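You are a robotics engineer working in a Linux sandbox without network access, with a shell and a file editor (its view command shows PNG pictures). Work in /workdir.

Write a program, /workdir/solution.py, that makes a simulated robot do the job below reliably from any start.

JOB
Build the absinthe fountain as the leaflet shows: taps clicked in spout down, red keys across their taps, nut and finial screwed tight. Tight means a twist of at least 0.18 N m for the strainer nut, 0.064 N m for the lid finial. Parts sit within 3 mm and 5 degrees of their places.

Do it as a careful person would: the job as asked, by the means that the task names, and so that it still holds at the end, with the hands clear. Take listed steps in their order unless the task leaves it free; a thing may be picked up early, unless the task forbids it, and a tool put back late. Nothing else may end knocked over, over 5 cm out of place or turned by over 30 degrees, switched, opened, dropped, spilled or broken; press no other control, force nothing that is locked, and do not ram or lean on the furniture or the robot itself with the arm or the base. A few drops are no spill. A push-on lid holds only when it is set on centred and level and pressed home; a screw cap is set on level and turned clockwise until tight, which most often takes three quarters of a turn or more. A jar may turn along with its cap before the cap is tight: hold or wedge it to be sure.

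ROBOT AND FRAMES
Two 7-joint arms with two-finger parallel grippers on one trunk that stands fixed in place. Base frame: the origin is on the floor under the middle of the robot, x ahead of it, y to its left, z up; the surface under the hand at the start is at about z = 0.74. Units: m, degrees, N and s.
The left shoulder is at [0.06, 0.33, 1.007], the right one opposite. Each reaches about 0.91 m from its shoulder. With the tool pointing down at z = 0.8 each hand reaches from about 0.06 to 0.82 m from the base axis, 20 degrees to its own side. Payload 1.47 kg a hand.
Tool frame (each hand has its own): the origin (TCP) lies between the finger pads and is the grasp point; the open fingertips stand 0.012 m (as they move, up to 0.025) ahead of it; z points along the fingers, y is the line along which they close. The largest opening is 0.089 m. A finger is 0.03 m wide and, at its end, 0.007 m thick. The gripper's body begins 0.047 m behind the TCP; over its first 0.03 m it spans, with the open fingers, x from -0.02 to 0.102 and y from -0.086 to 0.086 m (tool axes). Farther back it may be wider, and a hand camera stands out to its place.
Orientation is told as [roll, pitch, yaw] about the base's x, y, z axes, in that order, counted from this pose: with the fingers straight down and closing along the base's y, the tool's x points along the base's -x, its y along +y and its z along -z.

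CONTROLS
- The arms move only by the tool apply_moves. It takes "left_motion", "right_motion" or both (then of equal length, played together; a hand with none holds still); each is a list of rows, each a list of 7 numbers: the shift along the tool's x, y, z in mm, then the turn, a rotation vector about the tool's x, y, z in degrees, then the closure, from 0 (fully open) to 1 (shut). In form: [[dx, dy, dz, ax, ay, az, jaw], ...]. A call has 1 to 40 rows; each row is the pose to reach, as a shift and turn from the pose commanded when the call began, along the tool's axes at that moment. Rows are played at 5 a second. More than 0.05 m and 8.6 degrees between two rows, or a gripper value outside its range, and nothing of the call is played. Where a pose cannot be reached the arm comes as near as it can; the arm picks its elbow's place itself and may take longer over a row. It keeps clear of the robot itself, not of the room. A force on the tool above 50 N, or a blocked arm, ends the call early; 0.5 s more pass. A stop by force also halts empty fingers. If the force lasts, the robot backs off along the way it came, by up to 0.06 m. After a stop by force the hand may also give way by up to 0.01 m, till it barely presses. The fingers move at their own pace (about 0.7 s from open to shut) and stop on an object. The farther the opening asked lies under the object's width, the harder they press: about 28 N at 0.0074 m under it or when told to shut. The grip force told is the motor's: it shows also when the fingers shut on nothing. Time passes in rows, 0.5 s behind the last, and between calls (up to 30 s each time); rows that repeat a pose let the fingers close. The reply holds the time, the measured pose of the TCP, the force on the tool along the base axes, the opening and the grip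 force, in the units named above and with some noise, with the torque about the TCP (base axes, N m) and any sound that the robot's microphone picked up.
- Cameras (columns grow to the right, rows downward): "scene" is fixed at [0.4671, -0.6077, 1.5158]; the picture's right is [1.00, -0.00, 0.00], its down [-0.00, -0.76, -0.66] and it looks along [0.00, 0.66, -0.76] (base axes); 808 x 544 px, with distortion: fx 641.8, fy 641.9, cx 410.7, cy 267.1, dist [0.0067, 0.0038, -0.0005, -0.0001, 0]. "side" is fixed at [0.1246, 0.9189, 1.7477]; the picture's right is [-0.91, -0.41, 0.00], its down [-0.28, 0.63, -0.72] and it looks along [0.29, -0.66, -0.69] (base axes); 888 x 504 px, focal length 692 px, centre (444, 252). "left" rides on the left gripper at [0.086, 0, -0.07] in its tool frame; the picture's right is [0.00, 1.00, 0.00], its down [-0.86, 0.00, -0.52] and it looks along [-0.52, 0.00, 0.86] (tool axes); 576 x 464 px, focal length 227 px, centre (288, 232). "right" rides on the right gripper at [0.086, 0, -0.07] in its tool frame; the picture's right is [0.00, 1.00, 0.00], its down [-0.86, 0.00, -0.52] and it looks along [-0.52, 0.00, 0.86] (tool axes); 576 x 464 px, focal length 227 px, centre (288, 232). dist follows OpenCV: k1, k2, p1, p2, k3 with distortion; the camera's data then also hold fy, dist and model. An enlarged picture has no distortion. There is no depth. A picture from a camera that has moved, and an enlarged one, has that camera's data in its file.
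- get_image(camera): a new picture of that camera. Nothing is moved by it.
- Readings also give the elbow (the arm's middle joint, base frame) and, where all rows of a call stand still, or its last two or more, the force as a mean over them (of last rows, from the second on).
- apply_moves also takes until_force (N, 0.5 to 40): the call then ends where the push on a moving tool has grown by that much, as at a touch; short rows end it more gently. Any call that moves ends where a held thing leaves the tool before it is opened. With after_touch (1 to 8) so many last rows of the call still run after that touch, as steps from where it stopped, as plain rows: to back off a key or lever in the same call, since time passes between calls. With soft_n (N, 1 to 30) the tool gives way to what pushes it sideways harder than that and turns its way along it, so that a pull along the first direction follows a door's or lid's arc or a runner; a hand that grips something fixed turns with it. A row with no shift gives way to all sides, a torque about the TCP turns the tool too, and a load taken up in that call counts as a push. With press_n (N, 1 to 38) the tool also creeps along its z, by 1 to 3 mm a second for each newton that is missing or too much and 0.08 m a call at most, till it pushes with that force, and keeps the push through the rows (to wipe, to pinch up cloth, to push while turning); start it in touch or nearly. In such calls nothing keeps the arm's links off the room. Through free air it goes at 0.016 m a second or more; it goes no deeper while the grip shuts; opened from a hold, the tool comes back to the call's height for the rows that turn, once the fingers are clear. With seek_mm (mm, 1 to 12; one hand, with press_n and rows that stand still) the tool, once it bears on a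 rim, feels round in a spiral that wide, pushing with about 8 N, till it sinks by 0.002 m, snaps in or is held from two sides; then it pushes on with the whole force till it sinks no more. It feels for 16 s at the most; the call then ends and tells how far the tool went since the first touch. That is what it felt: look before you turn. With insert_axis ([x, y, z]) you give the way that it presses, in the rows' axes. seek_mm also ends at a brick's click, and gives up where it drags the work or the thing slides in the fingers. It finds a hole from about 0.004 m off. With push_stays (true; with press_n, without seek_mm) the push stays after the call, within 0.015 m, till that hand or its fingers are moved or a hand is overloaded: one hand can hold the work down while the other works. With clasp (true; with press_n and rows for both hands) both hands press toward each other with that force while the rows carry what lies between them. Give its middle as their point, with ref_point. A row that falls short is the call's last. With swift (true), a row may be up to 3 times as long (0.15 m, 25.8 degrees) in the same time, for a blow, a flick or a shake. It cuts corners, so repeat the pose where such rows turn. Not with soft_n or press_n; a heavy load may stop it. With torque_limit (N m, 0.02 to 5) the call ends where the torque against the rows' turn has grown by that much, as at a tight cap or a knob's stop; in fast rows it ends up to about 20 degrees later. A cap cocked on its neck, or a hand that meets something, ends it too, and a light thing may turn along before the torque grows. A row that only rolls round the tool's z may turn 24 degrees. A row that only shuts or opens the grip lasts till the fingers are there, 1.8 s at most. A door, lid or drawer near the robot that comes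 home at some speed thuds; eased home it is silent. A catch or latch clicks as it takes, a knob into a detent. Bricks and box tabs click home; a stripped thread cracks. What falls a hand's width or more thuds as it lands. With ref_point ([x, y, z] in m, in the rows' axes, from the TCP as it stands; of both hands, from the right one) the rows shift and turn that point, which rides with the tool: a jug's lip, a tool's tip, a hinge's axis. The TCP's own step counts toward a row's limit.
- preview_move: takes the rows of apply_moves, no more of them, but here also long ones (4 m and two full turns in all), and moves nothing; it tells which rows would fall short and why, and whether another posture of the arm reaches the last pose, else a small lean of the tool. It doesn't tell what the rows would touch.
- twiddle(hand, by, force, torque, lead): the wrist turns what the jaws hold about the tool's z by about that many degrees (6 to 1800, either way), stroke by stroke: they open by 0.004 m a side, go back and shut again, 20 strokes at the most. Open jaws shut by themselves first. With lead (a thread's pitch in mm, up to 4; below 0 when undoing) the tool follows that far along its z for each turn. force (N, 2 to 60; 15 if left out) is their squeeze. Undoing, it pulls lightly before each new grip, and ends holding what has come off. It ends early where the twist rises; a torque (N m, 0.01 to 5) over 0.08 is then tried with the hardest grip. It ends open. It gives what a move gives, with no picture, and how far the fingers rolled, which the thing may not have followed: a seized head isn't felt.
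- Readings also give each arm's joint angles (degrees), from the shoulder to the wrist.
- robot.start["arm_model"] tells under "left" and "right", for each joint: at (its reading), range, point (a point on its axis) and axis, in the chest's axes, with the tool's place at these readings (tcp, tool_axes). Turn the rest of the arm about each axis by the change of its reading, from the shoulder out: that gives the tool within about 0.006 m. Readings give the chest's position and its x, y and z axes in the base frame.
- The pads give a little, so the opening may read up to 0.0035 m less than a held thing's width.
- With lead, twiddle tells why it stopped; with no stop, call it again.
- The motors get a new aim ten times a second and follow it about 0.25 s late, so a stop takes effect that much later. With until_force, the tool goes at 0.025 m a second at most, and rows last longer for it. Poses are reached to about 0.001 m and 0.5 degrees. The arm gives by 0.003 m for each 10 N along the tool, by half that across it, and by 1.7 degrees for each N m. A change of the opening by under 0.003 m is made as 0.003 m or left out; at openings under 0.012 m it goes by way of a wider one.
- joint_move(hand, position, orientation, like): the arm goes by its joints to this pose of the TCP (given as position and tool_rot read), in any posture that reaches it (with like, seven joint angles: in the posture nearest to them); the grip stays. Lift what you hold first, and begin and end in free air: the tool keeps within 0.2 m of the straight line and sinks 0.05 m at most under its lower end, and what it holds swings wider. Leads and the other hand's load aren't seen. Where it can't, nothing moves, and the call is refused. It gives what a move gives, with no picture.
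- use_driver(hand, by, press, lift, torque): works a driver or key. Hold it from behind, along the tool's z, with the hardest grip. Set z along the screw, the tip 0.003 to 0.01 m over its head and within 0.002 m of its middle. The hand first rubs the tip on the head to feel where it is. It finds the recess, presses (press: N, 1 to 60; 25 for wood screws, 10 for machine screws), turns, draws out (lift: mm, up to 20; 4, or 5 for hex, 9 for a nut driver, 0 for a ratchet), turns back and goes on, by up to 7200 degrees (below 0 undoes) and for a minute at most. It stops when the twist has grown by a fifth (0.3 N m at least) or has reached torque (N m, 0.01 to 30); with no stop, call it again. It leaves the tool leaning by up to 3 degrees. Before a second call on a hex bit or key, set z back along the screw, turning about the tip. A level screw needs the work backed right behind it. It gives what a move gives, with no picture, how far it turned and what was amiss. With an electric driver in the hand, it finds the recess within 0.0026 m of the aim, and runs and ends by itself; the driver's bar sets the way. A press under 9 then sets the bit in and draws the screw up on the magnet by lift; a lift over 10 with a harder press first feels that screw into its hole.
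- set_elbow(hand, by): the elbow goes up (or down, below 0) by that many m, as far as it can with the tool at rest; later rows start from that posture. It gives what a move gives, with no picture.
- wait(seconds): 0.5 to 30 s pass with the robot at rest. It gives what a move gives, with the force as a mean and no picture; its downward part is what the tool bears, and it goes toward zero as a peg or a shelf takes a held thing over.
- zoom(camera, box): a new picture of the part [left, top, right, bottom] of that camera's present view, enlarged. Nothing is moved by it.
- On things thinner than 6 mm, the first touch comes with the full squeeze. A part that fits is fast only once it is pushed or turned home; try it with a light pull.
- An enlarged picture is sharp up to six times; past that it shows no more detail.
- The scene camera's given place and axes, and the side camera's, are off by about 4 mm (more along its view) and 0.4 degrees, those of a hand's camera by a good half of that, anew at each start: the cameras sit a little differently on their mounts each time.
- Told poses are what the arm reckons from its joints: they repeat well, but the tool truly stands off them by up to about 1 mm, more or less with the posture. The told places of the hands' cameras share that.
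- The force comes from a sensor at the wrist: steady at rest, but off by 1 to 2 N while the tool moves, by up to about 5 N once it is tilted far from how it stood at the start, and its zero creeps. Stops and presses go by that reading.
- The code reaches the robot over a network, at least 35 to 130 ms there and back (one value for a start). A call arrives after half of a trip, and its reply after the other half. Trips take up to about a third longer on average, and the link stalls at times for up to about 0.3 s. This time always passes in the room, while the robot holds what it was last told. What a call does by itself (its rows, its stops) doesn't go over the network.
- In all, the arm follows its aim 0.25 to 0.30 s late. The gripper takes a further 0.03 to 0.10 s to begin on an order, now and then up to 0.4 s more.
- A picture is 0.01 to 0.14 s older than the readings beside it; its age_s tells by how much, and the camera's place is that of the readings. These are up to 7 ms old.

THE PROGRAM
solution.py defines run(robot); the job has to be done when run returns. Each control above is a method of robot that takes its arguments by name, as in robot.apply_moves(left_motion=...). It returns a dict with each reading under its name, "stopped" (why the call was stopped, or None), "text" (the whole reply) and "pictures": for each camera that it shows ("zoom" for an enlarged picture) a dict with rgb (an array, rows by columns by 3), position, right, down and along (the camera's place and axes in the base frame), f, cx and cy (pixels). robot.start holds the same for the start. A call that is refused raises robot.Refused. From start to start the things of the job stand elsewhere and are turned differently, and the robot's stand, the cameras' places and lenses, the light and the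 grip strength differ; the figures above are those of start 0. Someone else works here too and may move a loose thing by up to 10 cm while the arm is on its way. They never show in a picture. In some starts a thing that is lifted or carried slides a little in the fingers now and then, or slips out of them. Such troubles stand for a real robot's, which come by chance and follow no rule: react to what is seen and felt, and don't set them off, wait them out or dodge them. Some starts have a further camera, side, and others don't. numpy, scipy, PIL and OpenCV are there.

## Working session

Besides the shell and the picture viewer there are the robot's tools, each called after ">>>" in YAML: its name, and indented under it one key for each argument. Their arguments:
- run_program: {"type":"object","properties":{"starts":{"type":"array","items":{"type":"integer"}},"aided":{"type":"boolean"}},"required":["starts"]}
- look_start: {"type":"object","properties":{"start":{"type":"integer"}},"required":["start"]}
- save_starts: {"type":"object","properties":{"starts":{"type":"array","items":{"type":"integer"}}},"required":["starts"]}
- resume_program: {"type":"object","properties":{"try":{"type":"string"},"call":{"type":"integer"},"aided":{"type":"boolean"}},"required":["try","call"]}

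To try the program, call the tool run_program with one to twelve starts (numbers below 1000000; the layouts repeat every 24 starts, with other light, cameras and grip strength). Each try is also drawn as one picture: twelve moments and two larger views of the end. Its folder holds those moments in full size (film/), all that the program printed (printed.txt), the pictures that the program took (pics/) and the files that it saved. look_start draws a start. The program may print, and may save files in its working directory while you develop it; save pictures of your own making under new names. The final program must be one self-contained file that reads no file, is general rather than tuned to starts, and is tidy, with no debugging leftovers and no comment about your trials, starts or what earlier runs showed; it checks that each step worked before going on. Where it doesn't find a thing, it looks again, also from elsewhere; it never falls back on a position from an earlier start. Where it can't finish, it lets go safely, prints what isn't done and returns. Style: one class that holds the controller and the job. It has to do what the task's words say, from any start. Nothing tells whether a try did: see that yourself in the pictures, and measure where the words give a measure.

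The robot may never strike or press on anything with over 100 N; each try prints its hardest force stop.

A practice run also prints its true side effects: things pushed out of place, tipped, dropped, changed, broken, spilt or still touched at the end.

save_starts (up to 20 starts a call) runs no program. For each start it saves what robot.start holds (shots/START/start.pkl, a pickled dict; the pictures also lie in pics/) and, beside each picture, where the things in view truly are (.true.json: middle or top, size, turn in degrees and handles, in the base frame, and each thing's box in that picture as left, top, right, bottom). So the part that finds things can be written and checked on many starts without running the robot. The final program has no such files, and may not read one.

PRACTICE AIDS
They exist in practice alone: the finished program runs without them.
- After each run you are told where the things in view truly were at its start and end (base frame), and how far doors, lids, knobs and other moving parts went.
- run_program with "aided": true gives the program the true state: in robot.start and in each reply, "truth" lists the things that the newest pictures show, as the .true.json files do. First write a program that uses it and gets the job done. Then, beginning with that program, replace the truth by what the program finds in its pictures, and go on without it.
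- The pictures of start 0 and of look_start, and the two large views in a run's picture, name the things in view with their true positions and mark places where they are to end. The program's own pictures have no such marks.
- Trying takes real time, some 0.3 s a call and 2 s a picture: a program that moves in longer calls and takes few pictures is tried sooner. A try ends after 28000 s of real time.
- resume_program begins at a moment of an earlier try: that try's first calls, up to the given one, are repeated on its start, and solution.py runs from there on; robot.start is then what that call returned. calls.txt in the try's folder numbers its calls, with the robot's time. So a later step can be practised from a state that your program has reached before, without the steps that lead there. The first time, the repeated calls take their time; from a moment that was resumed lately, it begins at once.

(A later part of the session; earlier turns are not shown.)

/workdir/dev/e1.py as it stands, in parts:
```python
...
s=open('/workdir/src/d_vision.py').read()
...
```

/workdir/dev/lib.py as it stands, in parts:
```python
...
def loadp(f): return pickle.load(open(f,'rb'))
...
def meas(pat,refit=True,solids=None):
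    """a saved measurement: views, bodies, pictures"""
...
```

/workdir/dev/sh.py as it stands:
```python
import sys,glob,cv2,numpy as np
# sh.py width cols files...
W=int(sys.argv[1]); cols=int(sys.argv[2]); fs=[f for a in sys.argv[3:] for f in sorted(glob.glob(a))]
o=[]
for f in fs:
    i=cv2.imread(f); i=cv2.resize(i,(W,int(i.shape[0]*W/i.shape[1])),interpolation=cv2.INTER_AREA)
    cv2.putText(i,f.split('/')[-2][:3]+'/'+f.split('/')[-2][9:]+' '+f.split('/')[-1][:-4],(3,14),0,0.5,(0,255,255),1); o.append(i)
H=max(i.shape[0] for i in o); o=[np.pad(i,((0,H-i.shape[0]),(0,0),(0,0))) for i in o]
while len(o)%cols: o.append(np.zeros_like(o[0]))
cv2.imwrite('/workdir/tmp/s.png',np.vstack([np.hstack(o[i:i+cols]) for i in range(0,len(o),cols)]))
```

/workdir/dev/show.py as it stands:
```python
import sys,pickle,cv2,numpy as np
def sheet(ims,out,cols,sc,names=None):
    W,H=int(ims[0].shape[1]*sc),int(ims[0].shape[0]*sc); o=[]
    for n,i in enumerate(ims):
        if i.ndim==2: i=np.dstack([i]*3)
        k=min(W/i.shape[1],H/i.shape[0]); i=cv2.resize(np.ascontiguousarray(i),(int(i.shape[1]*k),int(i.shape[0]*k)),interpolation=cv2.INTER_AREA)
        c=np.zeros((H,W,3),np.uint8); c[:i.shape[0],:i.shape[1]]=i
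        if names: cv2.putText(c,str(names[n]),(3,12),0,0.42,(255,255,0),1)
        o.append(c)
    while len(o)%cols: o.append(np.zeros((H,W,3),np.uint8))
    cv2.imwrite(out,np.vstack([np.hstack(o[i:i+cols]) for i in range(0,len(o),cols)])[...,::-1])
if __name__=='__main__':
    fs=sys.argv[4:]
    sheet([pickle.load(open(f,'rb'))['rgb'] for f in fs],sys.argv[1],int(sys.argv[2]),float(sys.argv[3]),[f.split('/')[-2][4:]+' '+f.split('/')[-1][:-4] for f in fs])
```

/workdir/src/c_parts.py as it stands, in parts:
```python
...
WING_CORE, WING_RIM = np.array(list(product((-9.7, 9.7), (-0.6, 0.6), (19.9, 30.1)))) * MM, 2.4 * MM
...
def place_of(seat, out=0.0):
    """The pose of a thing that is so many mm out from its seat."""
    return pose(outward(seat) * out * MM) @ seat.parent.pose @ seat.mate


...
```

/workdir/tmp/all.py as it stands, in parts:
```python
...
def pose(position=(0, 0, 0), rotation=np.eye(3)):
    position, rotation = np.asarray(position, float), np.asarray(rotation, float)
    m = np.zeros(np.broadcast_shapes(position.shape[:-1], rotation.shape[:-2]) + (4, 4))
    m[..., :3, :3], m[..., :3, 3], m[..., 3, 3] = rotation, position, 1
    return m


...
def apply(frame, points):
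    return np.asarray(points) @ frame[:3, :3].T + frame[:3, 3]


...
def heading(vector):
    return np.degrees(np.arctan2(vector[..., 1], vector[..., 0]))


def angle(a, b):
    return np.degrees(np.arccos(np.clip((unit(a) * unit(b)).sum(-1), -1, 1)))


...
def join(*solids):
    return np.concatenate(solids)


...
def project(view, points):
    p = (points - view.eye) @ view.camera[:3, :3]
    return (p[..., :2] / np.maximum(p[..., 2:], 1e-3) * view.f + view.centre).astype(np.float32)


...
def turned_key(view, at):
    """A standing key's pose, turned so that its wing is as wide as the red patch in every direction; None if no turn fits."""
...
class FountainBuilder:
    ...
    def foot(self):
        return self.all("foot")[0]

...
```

```bash
cd /workdir; grep "^X\|^==\|twist" runs/055_start1/log.txt | cut -c1-130 | awk '{k=$0; if (k!=p) print; p=k}' | awk 'NR<=12 || /==/ || NR%4==0' | head -70
```

```text
X hub 92.0 keys [-2.0, 0.0, -1.0, 1.0] | bowl 85.0 961.0 seal -154.0 914.0 nut -43.0 965.0 sleeve -138.0 830.0
X hub 91.0 keys [-1.0, 0.0, -1.0, 1.0] | bowl 85.0 961.0 seal -155.0 914.0 nut -43.0 965.0 sleeve -138.0 830.0
X hub 90.0 keys [-1.0, 0.0, -1.0, 1.0] | bowl 84.0 961.0 seal -156.0 914.0 nut -43.0 965.0 sleeve -138.0 830.0
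X hub 89.0 keys [-1.0, 0.0, -1.0, 1.0] | bowl 83.0 961.0 seal -157.0 914.0 nut -43.0 965.0 sleeve -138.0 830.0
X hub 88.0 keys [-1.0, 0.0, -1.0, 1.0] | bowl 82.0 961.0 seal -158.0 914.0 nut -43.0 965.0 sleeve -138.0 830.0
X hub 87.0 keys [-1.0, 0.0, -1.0, 1.0] | bowl 81.0 961.0 seal -159.0 914.0 nut -43.0 965.0 sleeve -138.0 830.0
X hub 86.0 keys [-1.0, 0.0, -1.0, 1.0] | bowl 80.0 961.0 seal -160.0 914.0 nut -43.0 965.0 sleeve -138.0 830.0
X hub 86.0 keys [-2.0, 0.0, -1.0, 1.0] | bowl 79.0 961.0 seal -160.0 914.0 nut -43.0 965.0 sleeve -138.0 830.0
X hub 86.0 keys [-1.0, 0.0, -1.0, 1.0] | bowl 80.0 961.0 seal -160.0 914.0 nut -43.0 965.0 sleeve -138.0 830.0
X hub 86.0 keys [-1.0, 0.0, 0.0, 1.0] | bowl 80.0 961.0 seal -159.0 914.0 nut -43.0 965.0 sleeve -138.0 830.0
X hub 87.0 keys [-1.0, 0.0, 0.0, 1.0] | bowl 81.0 961.0 seal -158.0 914.0 nut -43.0 965.0 sleeve -138.0 830.0
X hub 88.0 keys [-1.0, 0.0, -1.0, 1.0] | bowl 82.0 961.0 seal -158.0 914.0 nut -43.0 965.0 sleeve -138.0 830.0
X hub 92.0 keys [-1.0, 0.0, -1.0, 1.0] | bowl 86.0 961.0 seal -154.0 914.0 nut -43.0 965.0 sleeve -138.0 830.0
X hub 96.0 keys [-1.0, 0.0, -1.0, 1.0] | bowl 90.0 961.0 seal -150.0 914.0 nut -43.0 965.0 sleeve -137.0 830.0
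== #993 1743s the hub is set in the middle of its play of 11.0 degrees
X hub 90.0 keys [-1.0, 0.0, 0.0, 1.0] | bowl 79.0 961.0 seal -157.0 914.0 nut -43.0 965.0 sleeve -137.0 830.0
X hub 86.0 keys [-1.0, 0.0, -1.0, 1.0] | bowl 75.0 961.0 seal -161.0 914.0 nut -43.0 965.0 sleeve -138.0 830.0
X hub 87.0 keys [-1.0, 0.0, 0.0, 1.0] | bowl 76.0 961.0 seal -160.0 914.0 nut -43.0 965.0 sleeve -138.0 830.0
X hub 91.0 keys [-1.0, 0.0, -1.0, 1.0] | bowl 80.0 961.0 seal -156.0 914.0 nut -43.0 965.0 sleeve -137.0 830.0
X hub 95.0 keys [-1.0, 0.0, -1.0, 1.0] | bowl 84.0 961.0 seal -152.0 914.0 nut -43.0 965.0 sleeve -137.0 830.0
== #1049 1853s the hub is set in the middle of its play of 11.1 degrees
== step nut at call 1058 clock 1867.5 real 2118 cpu 112
== turning right lean 10 arc 50..-70 cost 4.2
X hub 92.0 keys [-2.0, 0.0, -1.0, 1.0] | bowl 80.0 961.0 seal -154.0 914.0 nut -43.0 965.0 sleeve -137.0 830.0
X hub 92.0 keys [-2.0, 0.0, -1.0, 1.0] | bowl 80.0 961.0 seal -154.0 914.0 nut 76.0 964.0 sleeve -137.0 830.0
   twist -0.021 from 270
X hub 92.0 keys [-2.0, -1.0, -1.0, 1.0] | bowl 80.0 961.0 seal -154.0 914.0 nut -164.0 963.0 sleeve -137.0 830.0
X hub 92.0 keys [-2.0, -1.0, -1.0, 1.0] | bowl 80.0 961.0 seal -154.0 914.0 nut -44.0 962.0 sleeve -137.0 830.0
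   twist -0.010 from 750
X hub 92.0 keys [-2.0, -1.0, -1.0, 1.0] | bowl 80.0 961.0 seal -154.0 914.0 nut 76.0 961.0 sleeve -137.0 830.0
X hub 92.0 keys [-2.0, -1.0, -1.0, 1.0] | bowl 80.0 961.0 seal -154.0 914.0 nut -164.0 960.0 sleeve -137.0 830.0
   twist -0.012 from 1230
X hub 92.0 keys [-2.0, -1.0, -1.0, 0.0] | bowl 80.0 961.0 seal -154.0 914.0 nut -44.0 960.0 sleeve -137.0 830.0
X hub 92.0 keys [-2.0, -1.0, -1.0, 0.0] | bowl 80.0 961.0 seal -154.0 914.0 nut 75.0 959.0 sleeve -137.0 830.0
   twist -0.031 from 1710
X hub 92.0 keys [-2.0, -1.0, -1.0, 0.0] | bowl 80.0 961.0 seal -154.0 914.0 nut -165.0 958.0 sleeve -137.0 830.0
X hub 92.0 keys [-2.0, -1.0, -1.0, 0.0] | bowl 80.0 961.0 seal -154.0 914.0 nut 10.0 957.0 sleeve -137.0 830.0
   twist 0.229 from 2135
== #1156 2094s the nut is tight at 0.25 N m
== #1165 2108s the nut sits: 0.5 mm, 0.6 degrees
X hub 92.0 keys [-2.0, -1.0, -1.0, 0.0] | bowl 79.0 961.0 seal -155.0 914.0 nut -41.0 957.0 sleeve -137.0 830.0
```

```bash
cd /workdir; cat > tmp/k.py <<'EOF'
exec(open('/workdir/dev/lib.py').read())
run=sys.argv[1]
fs=sorted(glob.glob(f'/workdir/runs/{run}/m*_foot.pkl')); seen=set()
sts=sorted(glob.glob(f'/workdir/runs/{run}/s[0-9]*.pkl'))
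for f in fs:
    n=int(f.split('/')[-1][1:5])
    if n<int(sys.argv[2]) or n>int(sys.argv[3]) or n in seen: continue
    seen.add(n)
    st=loadp(next((s for s in sts if int(s.split('/')[-1][1:5])>=n),sts[-1]))[1]
    keys=[t for t in st['things'] if t.kind=='key' and t.built]; foot=[t for t in st['things'] if t.kind=='foot'][0]
    keys.sort(key=lambda k:round(heading(k.pose[:3,3]-foot.pose[:3,3])/90)%4)
    views,B,Ps=meas(f.split('runs/')[1][:-4],False)
    for v,P in zip(views,Ps):
        out=[]
        for k in keys:
            at=pose(k.pose[:3,3],place_of(k.seat)[:3,:3]); c=project(v,apply(at,WING_CORE))
            H,W=P['rgb'].shape[:2]
            if c.min()<3 or (c>[W-3,H-3]).any(): out.append('   -   '); continue
            t=turned_key(v,at); el=90-angle(v.eye-at[:3,3],Z)
            out.append('   ?   ' if t is None else f'{heading((at[:3,:3].T@t[:3,:3])[:,0]):4.0f}@{el:2.0f}')
        print(n,' '.join(out))
EOF
python3 tmp/k.py 054_start1 780 1360; python3 tmp/k.py 054_start6 700 1430
```

```text
824    -       -       -       -   
824    -       0@39    -     -14@19
867   -1@81   -0@77    ?       ?   
867    ?       ?      -1@49    0@56
1001    ?      15@47    ?       ?   
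1001    6@17    ?       ?       8@30
1015    -       -       ?       ?   
1015    ?       -       -       -   
1107    -      12@74    -       -   
1107    ?       -       -       -   
1114    ?      14@34    ?       ?   
1114    6@63    ?       ?       6@74
1168    5@81    ?       ?       4@78
1168    ?       ?       -       -   
1224    -       -       ?       ?   
1224    -       -       -       -   
1289    7@75    -       ?       ?   
1289    ?       -       -       -   
1299    ?      13@33    ?      23@27
1299    6@18    ?      -2@20    7@31
1353    ?      15@67   -1@71    ?   
1353    9@21    ?      -3@19    7@32
709    0@23   -2@29   -0@47    0@30
709   -1@46   -4@35   -2@41   -2@65
754    -       -       -       -   
754    8@27    -      -1@50    -   
754    -      -2@52    -       -   
803    ?       ?       1@78   -1@80
803    1@40    ?       ?       0@46
922    ?      -2@60   -2@78    ?   
922    0@36    ?       ?      -2@42
981    ?     -33@31   12@43   11@30
981    ?       ?      11@30   11@44
998    -       -       -       ?   
998    ?       -       -       -   
998    -       -       -       ?   
1096    -       ?       -       -   
1096    ?       -       -       -   
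1096    -       -       ?       ?   
1105    ?     -32@34    ?      20@27
1105    ?       ?      11@22   10@32
1244    ?       ?       ?       ?   
1244    ?       ?       -      11@63
1244    -       ?       -       -   
1282    ?     -32@48   12@63    ?   
1282    ?       ?      12@20    9@30
1338    ?       ?       -       ?   
1338    -       -       -       -   
1412    ?       -       ?       ?   
1412    -       ?       -       -   
1421    ?     -32@31   13@43   10@30
1421    ?       ?      11@30   11@44
```

```bash
cd /workdir; cat src/h_handling.py
```

```text
    # ------------------------------------------------------------ choosing how to get a thing to its seat

    def supports(self):
        """The things close over which the pads may have to reach."""
        return skin_of(*[thing for thing in self.things if "holder" in thing.kind or (thing.done and thing.kind == "hub")])

    def options(self, kind, chosen, place, way, without=None, extra=()):
        """The stances of both hands for these grips on a thing at this place."""
        return {key: stance for hand in HANDS
                for key, stance in stances(hand, chosen, place @ SYMMETRY[kind], way, self.world(hand, without, extra)).items()}

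    def holder(self, thing):
        return next((hand for hand, hold in self.held.items() if hold and hold.thing is thing), None)

    def picks(self, thing, places=(), extra=()):
        """The stances to pick a thing up with grips that also suit these places; for a held thing, the grip that it has.

        Where there is no other way, the pads come wide and askew, and turn the thing as they close.
        """
        hand = self.holder(thing)
        if hand:
            grip = Record(**{**vars(self.grips[hand]), "tool": np.linalg.inv(self.held[hand].offset)})
            return {(hand, id(grip)): Record(hand=hand, grip=grip, cost=0.0)}
        for awkward, askew in ((False, 0), (True, 0), (False, 35), (False, -35)):
            chosen = grips(thing.kind, [thing.pose, *places], self.supports(), awkward)
            if askew:
                chosen = [Record(**{**vars(grip), "spare": 44}) for grip in chosen]
            place = about(middle(thing), askew) @ thing.pose
            found = self.options(thing.kind, chosen, place, LIFT, extra=extra)
            for stance in found.values():
                stance.turned, stance.askew = np.linalg.inv(thing.pose) @ place @ SYMMETRY[thing.kind][stance.index], askew
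            if found:
                break
        return found

    def seatings(self, thing, chosen, seat):
        return self.options(thing.kind, chosen, place_of(seat), leads(seat), thing)

    def choose(self, things, seats):
        """Shares the things out to the seats and gives the plan for the hardest pair; None if none can go straight there."""
        picks = [self.picks(thing) for thing in things]
        chosen = grips_of(stance for found in picks for stance in found.values())
        puts = [self.seatings(things[0], chosen, seat) for seat in seats]
        plans = {(i, j): pairs(picks[i], puts[j]) for i in range(len(things)) for j in range(len(seats))}
        costs = np.full((len(things), len(seats)), 50.0)
        for (i, j), found in plans.items():
            for plan in found:
                plan.thing, plan.seat = things[i], seats[j]
                plan.cost += self.doubt * self.random.random()
                costs[i, j] = min(costs[i, j], plan.cost)
        for pair in sorted(zip(*linear_sum_assignment(costs)), key=lambda pair: -costs[pair]):
            found = plans[pair]
            best = cheapest([plan.cost for plan in found], lambda k: self.with_backing(found[k]))
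            if best:
                return best
        return None

    def stem_grips(self, low):
        """The grips low on the stem, or else those on the stud at its top."""
        return [grip for grip in grips("foot", [self.foot.pose], self.supports()) if (grip.width > 10) == low]

    def with_backing(self, plan):
        """The plan with, for a tap, a stance in which the other hand holds the stem against the push."""
        if plan.thing.kind != "tap":
            return plan
        hand = OTHER[plan.put.hand]
        askew = np.array([0, -15, 15, 180, 165, 195])
        places = pose(self.foot.pose[:3, 3], rot(2, heading(outward(plan.seat)) + 90 + askew))
        pusher = arm_skin(plan.put.hand, plan.put.joints[0], 20)
        plan.backing = easiest(stances(hand, self.stem_grips(False), places, [], self.world(hand, extra=[pusher])).values())
        if not plan.backing:
            return None
        plan.backing.place = places[plan.backing.index]
        plan.cost += plan.backing.cost
        return plan

    def free_spots(self, thing, count):
        """Places on the table with the most room round them, within easy reach and well off the fountain."""
        grid = cells(((self.area[0, 0] + 0.06, 0.76), (max(self.area[1, 0] + 0.06, -0.42), 0.4)), 10 * MM, TABLE).reshape(-1, 3)
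        others = np.vstack([self.clutter, skin_of(*[other for other in self.things if other is not thing])])
        space = cKDTree(others[:, :2]).query(grid[:, :2])[0] - np.ptp(SKINS[thing.kind]) / 2
        worth = np.minimum(space, 0.05) - 0.1 * np.linalg.norm(grid[:, :2] - (0.52, 0), axis=1)
        worth += np.minimum(np.linalg.norm(grid - self.foot.pose[:3, 3], axis=1) - 0.21, 0)
        worth[space < 12 * MM] = -np.inf
        spots = []
        while len(spots) < count and worth.max() > -np.inf:
            spots.append(grid[worth.argmax()])
            worth[np.linalg.norm(grid - spots[-1], axis=1) < 0.08] = -np.inf
        return spots

    def stopover(self, thing, seats, rest):
        """A plan to put the thing down in this rest, such that it can be picked up for one of the seats, if any are given."""
        kind, lying = thing.kind, resting(thing.kind, rest)
        level = pose(Z * TABLE) @ lying
        picks = self.picks(thing, [level])
        later = grips(kind, [level], self.supports())
        puts = {key: put for seat in seats for key, put in self.seatings(thing, later, seat).items()}
        if not picks or (seats and not puts):
            return None
        yaws = [0] if rest[0] is UPRIGHT and len(SYMMETRY[kind]) > 4 else np.arange(0, 360, 30)
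        plans = []
        for spot, yaw in product(self.free_spots(thing, 4), self.random.permutation(yaws)):
            place = pose(spot, rot(2, yaw)) @ lying
            onward = [plan.cost for plan in pairs(self.options(kind, grips_of(puts.values()), place, LIFT, thing), puts)] if seats else [0]
            for plan in pairs(picks, self.options(kind, grips_of(picks.values()), place, [shift(z=30)], thing)) if onward else ():
                plan.cost += min(onward) + self.doubt * self.random.random()
                plan.thing, plan.place = thing, place
                plans.append(plan)
            if len({id(plan.place) for plan in plans}) >= 3:
                break
        return min(plans, key=lambda plan: plan.cost, default=None)

    def relay(self, thing, seats):
        """A plan to pass the thing from a hand that can pick it up to the other, with a grip that suits one of the seats."""
        later = [choice.grips[0] for choice in grip_choices(thing.kind)]
        puts = [put for seat in seats for put in self.seatings(thing, later, seat).values()]
        symmetry = SYMMETRY[thing.kind][::1 + 5 * (len(SYMMETRY[thing.kind]) > 4)]
        choices = [Record(pick=pick, put=put, turned=turned, tool=turned @ put.grip.tool)
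                   for pick, put, turned in product(self.picks(thing).values(), puts, symmetry) if pick.hand != put.hand]
        bounds = [c.pick.cost + c.pick.grip.cost + c.put.cost + c.put.grip.cost + 3 * (1 + c.pick.grip.tool[:3, 2] @ c.tool[:3, 2])
                  for c in choices]
        worlds = {hand: self.world(hand, thing) for hand in HANDS}
        places = pose(self.random.uniform((0.4, -0.12, TABLE + 0.14), (0.52, 0.12, TABLE + 0.22), (300, 3)),
                      Rotation.from_quat(self.random.normal(size=(300, 4))).as_matrix())
        found = []
        for i in np.argsort(bounds)[:600]:
            plan = choices[i]
            giver, taker = (plan.pick.hand, plan.pick.grip.tool, plan.pick.grip), (plan.put.hand, plan.tool, plan.put.grip)
            plan.cost = bounds[i] + crowding(between_hands(giver[1:], taker[1:]) - MM)
            plan.thing, plan.meeting = thing, plan.cost < np.inf and meet(giver, taker, places, worlds)
            if plan.meeting:
                found.append(plan)
            if len(found) >= 8:
                break
        return min(found, key=lambda plan: plan.cost + plan.meeting.cost, default=None)

    # ------------------------------------------------------------ handling

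    def grasp(self, hand, thing, grip, turned):
        """Closes a hand on a thing, which it regards as turned so."""
        self.close_on(hand, thing.pose @ turned @ grip.tool, grip)
        self.held[hand] = Record(thing=thing, offset=np.linalg.inv(grip.tool))

    def twirl(self, hand, thing, degrees):
        """Turns a thing on the table that is caught askew between the pads, as far as there is room."""
        centre = apply(self.tool(hand), (0, 0, 0.015))
        swing = arc(hand, self.joints(hand), centre, gripper(self.opening(hand))[12:], self.world(hand, thing))
        self.play({hand: swung(self.aim[hand], centre, 0, np.clip(degrees, swing.last, swing.first), 5)}, until_force=6)

    def take(self, plan):
        """Picks a thing up from the table, unless it is held. Tells whether it has it; a close look may call for another plan."""
        thing, hand = plan.thing, plan.pick.hand
        if self.held[hand]:
            return True
        self.approach(plan.pick)
        if not self.confirm(hand, thing):
            return False
        try:
            self.grasp(hand, thing, plan.pick.grip, plan.pick.turned)
        except Setback:
            if plan.pick.askew and not self.jaws[hand]:
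                self.twirl(hand, thing, plan.pick.askew)
            raise
        if self.move(hand, LIFT[0] @ self.aim[hand], step=6 * MM):
            raise Setback(f"the {thing.kind} doesn't lift freely")
        return True

    def put_down(self, plan):
        """Sets the held thing down on the table."""
        hand, thing = plan.put.hand, plan.thing
        self.travel(hand, plan.put.joints[-1])
        self.read_hold(hand, self.look_round(plan.put, [(thing, skin_of(thing))], skin_of(thing), 1))
        goal = plan.place @ SYMMETRY[thing.kind][plan.put.index] @ np.linalg.inv(self.held[hand].offset)
        self.move(hand, pose(Z * 8 * MM) @ goal, step=4 * MM, until_force=5)
        self.move(hand, pose(Z * -4 * MM) @ goal, step=MM, until_force=3)
        self.release(hand)
        thing.pose = plan.place

    def set_down(self, thing, seats=()):
        """Moves a thing to a free spot, upright if it can be, and fit to go on to one of the seats. Tells whether there is a way."""
        rests = [(UPRIGHT, 0)] + [rest for rest in RESTS[thing.kind] if rest[0] is not UPRIGHT]
        plan = next(filter(None, (self.stopover(thing, seats, rest) for rest in rests)), None)
        if plan and self.take(plan):
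            self.put_down(plan)
        return bool(plan)

    def hand_over(self, thing, seats):
        """Picks a thing up and passes it to the other hand. Tells whether there is a way."""
        plan = self.relay(thing, seats)
        if plan and self.take(plan):
            give, accept = plan.meeting.give, plan.meeting.accept
            self.travel(give.hand, give.joints[0])
            self.approach(accept)
            self.read_hold(give.hand, [self.picture(hand, skin_of(thing)) for hand in HANDS])
            self.grasp(accept.hand, thing, accept.grip, plan.turned)
            self.release(give.hand)
        return bool(plan)

    def make_way(self):
        """Parks the hands that hold nothing."""
        for hand in HANDS:
            if not self.held[hand]:
                self.park(hand)

    def fetch(self, kind):
        """Gets a thing of this kind into a hand, with a grip that suits a free seat, and gives the plan."""
        seats = seats_for(kind, self.fountain())
        for _ in range(6):
            self.make_way()
            things = list(filter(self.holder, self.loose(kind))) or self.loose(kind)
            if not things:
                raise Setback(f"no {kind} was found")
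            plan = self.choose(things, seats)
            if plan:
                if self.take(plan):
                    return plan
            elif not (any(self.set_down(thing, seats) or self.hand_over(thing, seats) for thing in things) or any(map(self.set_down, things))):
                raise Setback(f"no hand can get the {kind} to its seat")
        raise Setback(f"the {kind} won't lie so that it can be fitted")

    def hemmed_in(self, thing, ghosts):
        """Whether a loose thing would be in the way of these things to come, or hard to get at beside them."""
        if np.linalg.norm((thing.pose - ghosts[0].pose)[:3, 3]) > 0.22:
            return False
        if distance(solids_of(ghosts[0]), skin_of(thing)).min() < 6 * MM:
            return True
        pick = easiest(self.picks(thing, extra=[skin_of(*ghosts)]).values())
        return not pick or pick.cost + pick.grip.cost > 6

    def draw_nearer(self, way):
        """Slides the foot over the table by its stem."""
        passed = [skin_of(*[thing for thing in self.things if not thing.built]) - way]
        stance = easiest(self.options("foot", self.stem_grips(True), self.foot.pose, [], extra=passed).values())
        if not stance or room_for(moved(pose(way), solids_of(self.foot)), self.world("left", self.foot)) < 3 * MM:
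            return
        hand = stance.hand
        self.approach(stance)
        self.close_on(hand, stance.tool, stance.grip)
        self.drawn_nearer = True
        self.play({hand: between(stance.tool, pose(way + Z * MM) @ stance.tool, 3 * MM, 5)})
        self.relax(hand)
        self.relocate(self.foot, pose((self.tool(hand) - stance.tool)[:3, 3] * (1, 1, 0)) @ self.foot.pose)
        self.release(hand)
        self.read_foot()

    def make_room(self):
        """Moves aside the parts that the fountain would hem in, and draws the foot nearer if its far side is out of reach."""
        far = self.foot.pose[0, 3] > 0.69 and not self.drawn_nearer and len(self.fountain()) == 1
        way = -X * 38 * MM * far
        ghosts = [make_thing(thing.kind, pose(way) @ thing.pose) for thing in self.fountain()]
        for kind in LEAFLET:
            ghosts += [make_thing(kind, place_of(seat)) for seat in seats_for(kind, ghosts)]
            for thing in self.loose(kind):
                self.make_way()
                if self.hemmed_in(thing, ghosts):
                    self.set_down(thing)
        if far:
            self.make_way()
            self.draw_nearer(way)
```

```bash
cd /workdir; cat src/e_planning.py
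```

```text
# ---------------------------------------------------------------- planning: room, grips and routes

AMPLE = 15 * MM
BACK_OFF = 60.0
LIFT = [shift(z=45)]
# Shut fingers that lie just over the lid's shoulder, ready to hold it down.
PRESSES = [Record(tool=shift(43, 0, 30) @ turn(1, lean) @ pose(rotation=DOWN) @ turn(2, roll) @ shift(z=-fingertip(0)), width=0, spare=0, cost=0)
           for lean, roll in product((60, 70, 80), (-90, 90))]


def room_for(solids, world):
    """How far the solids stay from the world's points, up to an ample distance."""
    centres, radii = solids["frame"][:, :3, 3], np.linalg.norm(half_sizes(solids), axis=1) + AMPLE
    close = world.query(centres, distance_upper_bound=radii.max())[0] < radii
    if not close.any():
        return AMPLE
    near = np.unique(np.concatenate(world.query_ball_point(centres[close], radii[close], return_sorted=False)))
    return min(AMPLE, distance(solids[close], world.data[near]).min())


def room(hand, joints, solids, world):
    """How far an arm, with these solids on its tool, stays from the world and the table."""
    tool, elbow, wrist = forward(hand, joints)
    centres, radii = arm_balls(tool, elbow, wrist)
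    solids = moved(tool, solids)
    gaps = np.minimum(world.query(centres, distance_upper_bound=0.12)[0], centres[:, 2] - TABLE) - radii
    return min(gaps.min(), lowest(solids).min() - TABLE, room_for(solids, world))


def crowding(gap):
    """The cost of having little room."""
    return np.inf if gap < MM else 2 * (1 - gap / AMPLE) ** 2 + 2 * MM / gap


def cheapest(bounds, evaluate, tries=np.inf):
    """The cheapest of some options; evaluate(i) gives option i or None, and costs no less than bounds[i]."""
    best = None
    for count, i in enumerate(np.argsort(bounds)):
        if count >= tries or not bounds[i] < (best.cost if best else np.inf):
            break
        option = evaluate(i)
        if option and option.cost < (best.cost if best else np.inf):
            best = option
    return best


def struck(points, leaning, offsets, low, high, margin):
    """For each offset (aside, past) of the pads in a leaning frame, whether they meet points that lie low to high mm to a side."""
    x, y, z = apply(np.linalg.inv(leaning), points).T / MM
    near = (np.abs(y) > low) & (np.abs(y) < high) & (z > -40) & (z < 20) & (np.abs(x) < 32)
    return ((np.abs(x[near] - offsets[:, :1]) < 16 + margin) & (z[near] < offsets[:, 1:] + margin)).any(1)


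@lru_cache(None)
def grip_choices(kind, awkward=False):
    """For each pinch and lean of the hand, the grips that the kind's own shape allows, best first."""
    choices, pinches = [], AWKWARD_PINCHES.get(kind, []) if awkward else PINCHES[kind]
    for (frame, width, depth), lean in product(pinches, np.arange(-180, 180, 5 if kind == "tap" else 10)):
        leaning = frame @ pose(rotation=DOWN) @ turn(1, lean)
        offsets = np.array(list(product(np.arange(-13, 13.1), np.arange(2, depth + 0.1))))
        if kind != "bowl":
            offsets = offsets[~struck(SKINS[kind], leaning, offsets, width / 2 + 1, width / 2 + 8, 0.4)]
        aside, past = offsets.T
        costs = 4 / np.minimum(15 - np.abs(aside), past) + np.abs(aside) / 20 + (depth - past) / 20
        order = np.argsort(costs)
        tools = leaning @ shift(aside, 0, past - fingertip(width))
        choices.append(Record(leaning=leaning, width=width, offsets=offsets[order], tools=tools[order],
                              grips=[Record(tool=tools[i], width=width, spare=14, cost=costs[i]) for i in order]))
    return [choice for choice in choices if choice.grips]


def grips(kind, places, supports, awkward=False):
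    """The best grip for each pinch and lean with which the pads clear the table and the supports at all the places."""
    best = []
    for choice in grip_choices(kind, awkward):
        tools = np.array(places)[:, None] @ choice.tools
        tips = tools[..., 2, :] @ shift([-16, -16, 16, 16], np.array([-1, 1, -1, 1]) * (choice.width / 2 + 14), fingertip(choice.width))[:, :, 3].T
        usable = ((tips.min(-1) > TABLE + 1.3 * MM) & (tools[..., 2, 2] < 0)).all(0)
        for place in places if usable.any() else ():
            usable &= ~struck(supports, place @ choice.leaning, choice.offsets, choice.width / 2 - 1.5, choice.width / 2 + 15, 1.5)
        if usable.any():
            best.append(choice.grips[usable.argmax()])
    return best


def opening_for(grip):
    return min(round(grip.width) + grip.spare, FULL_OPENING)


def stances(hand, chosen, places, leads, world):
    """For each grip that can be used at one of the places, the cheapest way to stand so, by the grip's id.

    The hand must be able to back off along its fingers, and to carry the thing along the leads (moves in the room).
    """
    tools = places[None] @ np.array([grip.tool for grip in chosen]).reshape(-1, 1, 4, 4)
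    g, p = np.nonzero(tools[..., 2, 2] < -0.1)
    if not len(g):
        return {}
    ways = np.stack([tools[g, p], tools[g, p] @ shift(z=-25), tools[g, p] @ shift(z=-BACK_OFF)]
                    + [lead @ tools[g, p] for lead in leads], 1)
    strain, joints = follow(hand, ways)
    strain += 0.7 * (1 + ways[:, 0, 2, 2])

    def evaluate(i):
        solids = gripper(opening_for(chosen[g[i]]))
        gaps = []
        for q in joints[i]:
            gaps.append(room(hand, q, solids, world))
            if gaps[-1] < MM:
                return None
        body = room(hand, joints[i, 0], solids[12:], world)
        return Record(cost=strain[i] + crowding(min(gaps)) / 3 + crowding(body - 3 * MM) + crowding(gaps[2] - 4 * MM),
                      hand=hand, grip=chosen[g[i]], index=p[i], joints=joints[i], tool=ways[i, 0])

    found = [cheapest(np.where(g == k, strain, np.inf), evaluate, 8) for k in np.unique(g)]
    return {(hand, id(stance.grip)): stance for stance in found if stance}


def swept(stance):
    """Points on the arm in each posture of a stance."""
    return [arm_skin(stance.hand, joints, opening_for(stance.grip)) for joints in stance.joints]


def pairs(picks, puts):
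    """The plans that use the same hand and grip at both ends."""
    return [Record(pick=pick, put=puts[key], cost=pick.grip.cost + pick.cost + puts[key].cost)
            for key, pick in picks.items() if key in puts]


def grips_of(found):
    """The different grips that these stances use."""
    return list({id(stance.grip): stance.grip for stance in found}.values())


def easiest(found):
    """The stance with the least cost, counting that of its grip; None if there is none."""
    return min(found, key=lambda stance: stance.cost + stance.grip.cost, default=None)


def arc(hand, joints, centre, solids, world):
    """The widest swing of a tool about the vertical through the centre, up to 120 degrees: its angles and postures."""
    tool = forward(hand, joints)[0]
    postures, strains = {0: joints}, {0: 0.0}
    for sense in (1, -1):
        angles, before = sense * np.arange(10, 121, 10), joints
        for a, strain, options in zip(angles, *inverse(hand, about(centre, angles) @ tool)):
            jump = np.abs(options - before).max(1)
            spare = np.minimum(options * mirror(hand) - JOINT_LOW, JOINT_HIGH - options * mirror(hand)).min(1)
            costs = np.where((jump < 30) & (spare > 10), strain + jump / 30, np.inf)
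            before = options[costs.argmin()]
            if costs.min() == np.inf or room(hand, before, solids, world) < 3 * MM:
                break
            postures[a], strains[a] = before, strain[costs.argmin()]
    while len(postures) > 13:
        del postures[max((min(postures), max(postures)), key=strains.get)]
    return Record(first=max(postures), last=min(postures), postures=list(postures.values()))


def between_hands(giver, taker):
    """How far two hands that grip the same thing stay apart while either comes in or backs off."""
    gaps = []
    for (tool, grip), (other, its_grip) in ((giver, taker), (taker, giver)):
        standing = cKDTree(apply(other, hand_skin(round(its_grip.width))))
        gaps += [room_for(moved(tool @ shift(z=-back), gripper(opening_for(grip))), standing) for back in (0, 20, 40)]
    return min(gaps)


def meet(giver, taker, places, worlds):
    """The easiest of the places for a thing to pass between two hands, each given as (hand, tool on the thing, grip)."""
    backs = shift(z=[0, -25, -BACK_OFF])
    found = [follow(hand, (places @ tool)[:, None] @ backs) for hand, tool, _ in (giver, taker)]
    strain = found[0][0] + found[1][0]

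    def evaluate(i):
        sides = [Record(hand=hand, grip=grip, joints=joints[i]) for (hand, _, grip), (_, joints) in zip((giver, taker), found)]
        gaps = []
        for side, other in (sides, sides[::-1]):
            facing = cKDTree(np.vstack(swept(other)))
            for q in side.joints:
                centres, radii = arm_balls(*forward(side.hand, q))
                gaps += [room(side.hand, q, gripper(opening_for(side.grip)), worlds[side.hand]), (facing.query(centres)[0] - radii).min()]
        return Record(cost=strain[i], give=sides[0], accept=sides[1]) if min(gaps) > 0.9 * AMPLE else None

    return cheapest(strain, evaluate, 15)


def route(hand, start, goal, solids, world, random, spread):
    """Postures to pass through from one posture to another, sought so many degrees round the straight way; None if there are none."""
    ends = forward(hand, np.array([start, goal]))[0]
    spare = np.array([room(hand, q, solids, world) for q in (start, goal)])

    def free(joints):
        away = np.linalg.norm(forward(hand, joints)[0][:3, 3] - ends[:, :3, 3], axis=1)
        return room(hand, joints, solids, world) > min(AMPLE, (spare + 0.1 * away).min()) - 2 * MM

    def passable(a, b):
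        count = int(np.abs(b - a) @ (1, 1, 0.7, 0.7, 0.4, 0.4, 0.2) / 1.5) + 1
        return all(free(a + (b - a) * t) for t in random.permutation(spaced(count, 1)))

    if not spread and passable(start, goal):
        return [goal]
    blends = start + (goal - start) * np.clip(random.uniform(-0.4, 1.4, (120, 1)), 0, 1) + random.normal(size=(120, 7)) * spread
    tools = forward(hand, blends)[0]
    inward = unit((SHOULDER[hand] - tools[:, :3, 3]) * (1, 1, 0))
    steps = Z + inward * random.uniform(-0.3, 1, (120, 1)) + random.normal(size=(120, 3)) * 0.4
    strain, joints = inverse(hand, pose(steps * random.uniform(0.02, 0.18, (120, 1))) @ tools)
    strain += np.abs(joints - blends[:, None]).sum(-1) / 30
    nodes = [joints[i, k] for i, k in enumerate(strain.argmin(1)) if strain[i, k] < np.inf]
    nodes = np.array([start, goal] + list(filter(free, nodes)))
    lengths = np.linalg.norm((nodes[:, None] - nodes) * (2, 2, 1.5, 1.5, 1, 1, 0.5), axis=-1) + 20
    lengths[0, 1] = lengths[1, 0] = 0
    checked = set()
    for _ in range(300):
        before = dijkstra(lengths, indices=0, return_predecessors=True)[1]
        if before[1] < 0:
            break
        path = [1]
        while path[0] != 0:
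            path.insert(0, before[path[0]])
        for a, b in zip(path, path[1:]):
            if (a, b) not in checked and not passable(nodes[a], nodes[b]):
                lengths[a, b] = lengths[b, a] = 0
                break
            checked.add((a, b))
        else:
            return list(nodes[path[1:]])
    return None
```

```bash
cd /workdir; for s in 6 7 4; do echo "--- $s"; grep -B9 -m1 "SETBACK no way" runs/054_start$s/log.txt | cut -c1-250; done; ls runs/054_start*/route*
```

```text
--- 6
#828 1508.1 joint   l p=[319.6,68.6,1026.8] r=[-84.0,54.7,148.0] F=[-0.6,0.1,0.1] M=[-0.08,-0.03,0.0] w=50.0  
#829 joint_move REFUSED it found no way there; nothing moved
   route left spread 12 2 0s
#830 joint_move REFUSED it found no way there; nothing moved
   route left spread 25 2 0s
#831 1509.7 joint   l p=[252.2,64.6,1030.5] r=[-140.3,64.8,96.7] F=[-0.2,-0.6,-0.6] M=[-0.04,-0.06,0.12] w=50.0  
#832 joint_move REFUSED it found no way there; nothing moved
   route left spread 40 2 0s
#833 joint_move REFUSED it found no way there; nothing moved
== #833 1510s SETBACK no way for the left arm
--- 7
#835 joint_move REFUSED it found no way there; nothing moved
   route left spread 12 2 0s
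#836 1465.2 joint   l p=[368.8,-16.9,1031.0] r=[-68.2,-40.3,116.9] F=[0.3,-0.2,-0.3] M=[0.02,0.0,0.07] w=49.6  
#837 joint_move REFUSED it found no way there; nothing moved
   route left spread 25 2 0s
#838 1466.9 joint   l p=[334.9,-7.8,1027.0] r=[-16.1,-78.9,65.6] F=[0.4,-0.5,-0.3] M=[0.05,-0.01,0.09] w=49.6  
#839 joint_move REFUSED it found no way there; nothing moved
   route left spread 40 2 0s
#840 joint_move REFUSED it found no way there; nothing moved
== #840 1467s SETBACK no way for the left arm
--- 4
   route left spread 25 3 4s
#970 1811.7 joint   l p=[335.1,291.9,1039.9] r=[1.7,-11.9,170.7] F=[-1.2,-0.5,-1.1] M=[0.1,-0.14,-0.03] w=20.0  
#971 1813.2 joint   l p=[211.9,192.6,994.0] r=[-0.5,-34.0,141.6] F=[-1.3,-0.9,-1.0] M=[0.19,-0.1,-0.14] w=20.0  
#972 1814.7 joint   l p=[90.9,201.6,981.8] r=[-9.7,-55.2,117.2] F=[-1.4,-0.8,-0.9] M=[0.18,-0.11,-0.2] w=20.0  
#973 1816.2 joint   l p=[102.5,29.9,1002.8] r=[-41.1,-49.2,107.4] F=[-1.4,0.0,-1.1] M=[0.13,-0.18,-0.14] w=20.0  
#974 joint_move REFUSED it found no way there; nothing moved
   route left spread 40 2 0s
#975 1817.7 joint   l p=[102.9,138.2,968.6] r=[-55.4,-83.6,117.4] F=[-1.4,-0.3,-1.4] M=[0.2,-0.15,-0.14] w=20.0  
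#976 joint_move REFUSED it found no way there; nothing moved
== #976 1818s SETBACK no way for the left arm
runs/054_start1/route645.pkl
runs/054_start4/route1684.pkl
runs/054_start4/route2080.pkl
runs/054_start4/route2113.pkl
runs/054_start4/route2394.pkl
runs/054_start4/route2418.pkl
runs/054_start4/route2559.pkl
runs/054_start6/route2194.pkl
runs/054_start7/route1474.pkl
runs/054_start7/route1646.pkl
runs/054_start7/route1665.pkl
```

```bash
cd /workdir; cat src/b_robot.py; grep -h "^==" runs/054_start4/log.txt | sed -n '/step nut/,$p' | cut -c1-160
```

```text
# ---------------------------------------------------------------- the robot's body

HANDS = ("left", "right")
OTHER = {"left": "right", "right": "left"}
SIDE = {"left": 1.0, "right": -1.0}
SHOULDER = {hand: np.array([0.06, 0.33 * SIDE[hand], 1.007]) for hand in HANDS}
UPPER_ARM = np.array([0.0525, 0.0, 0.293])
FOREARM = np.array([-0.0775, 0.0, 0.3425])
WRIST = np.array([-0.076, 0.0, 0.2468])
JOINT_LOW = np.array([-165.0, -105, -165, 38, -165, -80, -168])
JOINT_HIGH = np.array([165.0, 105, 165, 170, 165, 155, 168])
DOWN = np.diag([-1.0, 1.0, -1.0])
FULL_OPENING = 88.7
CAMERA = pose((0.086, 0, -0.07), rot(1, -31.1) @ rot(2, 90))


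def mirror(hand):
    return np.array([-SIDE[hand], 1] * 3 + [-SIDE[hand]])


def forward(hand, joints):
    """Tool pose, elbow and wrist of an arm."""
    q = np.asarray(joints, float) * mirror(hand)
    r = rot(2, q[..., 0]) @ rot(1, q[..., 1]) @ rot(2, q[..., 2])
    elbow = SHOULDER[hand] + r @ UPPER_ARM
    r = r @ rot(1, q[..., 3])
    wrist = elbow + r @ FOREARM
    r = r @ rot(2, q[..., 4]) @ rot(1, q[..., 5])
    return pose(wrist + r @ WRIST, r @ rot(2, q[..., 6] + 180)), elbow, wrist


def inverse(hand, tools):
    """Postures that reach the tool poses, two for each value tried for the last joint: (strain, joints)."""
    q7 = np.arange(-165.0, 165.1, 7.5)
    d = np.einsum("nji,nj->ni", tools[:, :3, :3], tools[:, :3, 3] - SHOULDER[hand])
    d6 = np.einsum("kij,nj->nki", rot(2, q7 + 180), d) - WRIST
    a, b = np.linalg.norm(UPPER_ARM), np.linalg.norm(FOREARM)
    bend = ((d6 ** 2).sum(-1) - a * a - b * b) / (2 * a * b)
    n, k = np.nonzero(np.abs(bend) < 1)
    d6 = d6[n, k]
    q4 = np.degrees(np.arccos(bend[n, k]) + np.arctan2(*UPPER_ARM[::2]) - np.arctan2(*FOREARM[::2]))
    d4 = rot(1, -q4) @ UPPER_ARM + FOREARM
    ratio = d4[:, 2] / np.hypot(d6[:, 0], d6[:, 2])
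    keep = np.tile(np.nonzero(np.abs(ratio) < 1)[0], 2)
    sign = np.repeat([1.0, -1.0], len(keep) // 2)
    strain, joints = np.full((len(tools), 2 * len(q7)), np.inf), np.zeros((len(tools), 2 * len(q7), 7))
    n, slot, q7, q4, d4, d6 = n[keep], 2 * k[keep] + (sign < 0), q7[k[keep]], q4[keep], d4[keep], d6[keep]
    q6 = wrap(np.degrees(sign * np.arccos(ratio[keep]) - np.arctan2(d6[:, 0], d6[:, 2])))
    q5 = wrap(180 - heading(np.einsum("nij,nj->ni", rot(1, q6), d6)))
    r = tools[n, :3, :3] @ rot(2, -q7 - 180) @ rot(1, -q6) @ rot(2, -q5) @ rot(1, -q4)
    q1 = heading(r[:, :, 2])
    q2 = np.degrees(np.arccos(np.clip(r[:, 2, 2], -1, 1)))
    q3 = np.degrees(np.arctan2(r[:, 2, 1], -r[:, 2, 0]))
    back = np.abs(q3) > 90
    q = np.stack([wrap(q1 + 180 * back), np.where(back, -q2, q2), wrap(q3 + 180 * back), q4, q5, q6, q7], 1)
    spare = np.minimum(q - JOINT_LOW, JOINT_HIGH - q)
    effort = 3 * (0.3 - (r @ UPPER_ARM)[:, 2]) + np.abs(q5) / 150 + np.abs(q[:, 2]) / 300
    effort += (np.maximum(30 - spare, 0) ** 2).sum(1) / 900
    strain[n, slot], joints[n, slot] = np.where((spare > 0).all(1), effort, np.inf), q * mirror(hand)
    return strain, joints


def follow(hand, ways):
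    """The easiest posture for each way, which is a few tool poses near each other: (strain, joints at each pose)."""
    strain, joints = inverse(hand, ways.reshape(-1, 4, 4))
    strain, joints = strain.reshape(*ways.shape[:2], -1).max(1), joints.reshape(*ways.shape[:2], -1, 7)
    strain[np.ptp(joints[..., 4:], axis=1).max(-1) > 40] = np.inf
    best, each = strain.argmin(1), np.arange(len(ways))
    return strain[each, best], joints[each, :, best]


def arm_balls(tool, elbow, wrist):
    """Centres and radii of balls that cover the forearm and the wrist."""
    t = np.linspace(0, 1, 8)[:, None]
    flange = apply(tool, (0, 0, -0.247))
    centres = np.vstack([elbow + (wrist - elbow) * t, (wrist + flange) / 2])
    return centres, np.r_[np.linspace(0.095, 0.07, 8), 0.065]


def fingertip(opening):
    """How far the fingertips stand ahead of the TCP (mm)."""
    return np.sqrt(54.7 ** 2 - (opening / 2 - 9) ** 2) - 29.6


def link(a, b, width, depth):
    """A bar of the finger linkage from (y, z) to (y, z)."""
    span = np.subtract(b, a)
    frame = shift(0, *a) @ turn(0, heading(span))
    return moved(frame, box("black", (-depth, depth), (-width, np.linalg.norm(span) + width), (-width, width)))


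def pads(opening):
    y, tip = opening / 2, fingertip(opening)
    pad = join(box("black", (-15, 15), (y, y + 2), (tip - 37, tip - 1)),
               box("black", (-16, 16), (y + 2, y + 7), (tip - 38, tip)))
    return join(pad, moved(turn(2, 180), pad))


@lru_cache(None)
def gripper(opening):
    """The hand's solids in the tool frame: first the pads, then the fingers, then the rest."""
    y, tip = opening / 2, fingertip(opening)
    pivot = (y + 11, tip - 46)
    finger = join(box("black", (-9, 9), (y + 7, y + 15), (tip - 46, tip - 9)),
                  link(pivot, (20, -75.6), 6.5, 15), link(pivot, (y + 40, tip - 70), 7, 8),
                  link((y + 40, tip - 70), (35, -90), 7, 7))
    return join(pads(opening), finger, moved(turn(2, 180), finger),
                box("white", (-27, 27), (-53, 53), (-80, -47)), box("white", (-39, 39), (-53, 53), (-155, -80)),
                rod("white", 45, -260, -155), box("black", (-56, -29), (-20, 20), (-116, -79)),
                moved(CAMERA, join(box("black", (-14, 14), (-14, 14), (-27, -2)))),
                moved(shift(37, 0, -120) @ turn(1, 57), box("black", (-5, 5), (-8, 8), (0, 60))))


@lru_cache(None)
def hand_skin(opening):
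    return surface(gripper(opening), 6 * MM)


def arm_skin(hand, joints, opening):
    """Points on an arm and its hand."""
    tool, elbow, wrist = forward(hand, joints)
    centres, radii = arm_balls(tool, elbow, wrist)
    ball = np.vstack([circle(np.cos(a), np.sin(a), 0.35) for a in np.linspace(-1.4, 1.4, 9)])
    return np.vstack([apply(tool, hand_skin(opening)), (centres[:, None] + radii[:, None, None] * ball).reshape(-1, 3)])
== step nut at call 947 clock 1732.9 real 2343 cpu 484
== take nut at [ 0.746 -0.024  0.75 ] w=25.6 right lean 38 cost 2.0 -> right lean 50 cost 1.5 STOPOVER
== #976 1818s SETBACK no way for the left arm
== step nut at call 976 clock 1817.7 real 2457 cpu 519
== take nut at [ 0.535 -0.11   0.77 ] w=25.6 held -> right lean 50 cost 1.5 STOPOVER
== take nut at [ 0.595 -0.17   0.74 ] w=25.6 right lean 20 cost 1.0 -> right lean 20 cost 1.2 
== #1034 1928s SETBACK the nut isn't seen in the hand as it should be
== step nut at call 1034 clock 1928.5 real 2584 cpu 539
== take nut at [0.62  0.091 1.013] w=25.6 held -> right lean 20 cost 1.2 
== #1051 1962s SETBACK the nut isn't seen in the hand as it should be
== take nut at [0.62  0.091 1.013] w=25.6 held -> right lean 20 cost 0.8 STOPOVER
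== step nut at call 1067 clock 1993.2 real 2669 cpu 551
== step nut at call 1108 clock 2073.9 real 2826 cpu 649
== take nut at [ 0.597 -0.169  0.742] w=25.6 right lean 20 cost 1.0 -> right lean 20 cost 1.2 
== #1142 2168s SETBACK the nut isn't seen in the hand as it should be
== step nut at call 1142 clock 2167.6 real 2911 cpu 661
```

```bash
cd /workdir; grep "m10[2-5]\|m114" runs/054_start4/log.txt | cut -c1-200; python3 dev/sh.py 1500 1 runs/054_start4/m1034*.jpg | head; ls runs/054_start4/m1034* runs/054_start4/m1142*
```

```text
   m1033_80_nut q=0.28/42 d=[1.0,1.1,1.5] r=[0.0,0.0,0.0] q=0.68/385 d=[0.4,0.4,-2.0] r=[-0.1,0.3,-0.0]
   m1050_81_nut q=0.29/43 d=[0.6,0.9,0.1] r=[0.0,0.0,0.0] q=0.71/380 d=[0.6,0.3,-1.2] r=[-0.2,0.4,-0.0]
   m1141_90_nut q=0.27/40 d=[1.2,-0.4,0.9] r=[0.0,0.0,-0.0] q=0.77/338 d=[0.1,-0.5,-2.9] r=[-0.0,0.5,0.0]Traceback (most recent call last):
  File "/workdir/dev/sh.py", line 8, in <module>
    H=max(i.shape[0] for i in o); o=[np.pad(i,((0,H-i.shape[0]),(0,0),(0,0))) for i in o]
ValueError: max() iterable argument is empty
ls: cannot access 'runs/054_start4/m1034*': No such file or directory
ls: cannot access 'runs/054_start4/m1142*': No such file or directory
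```

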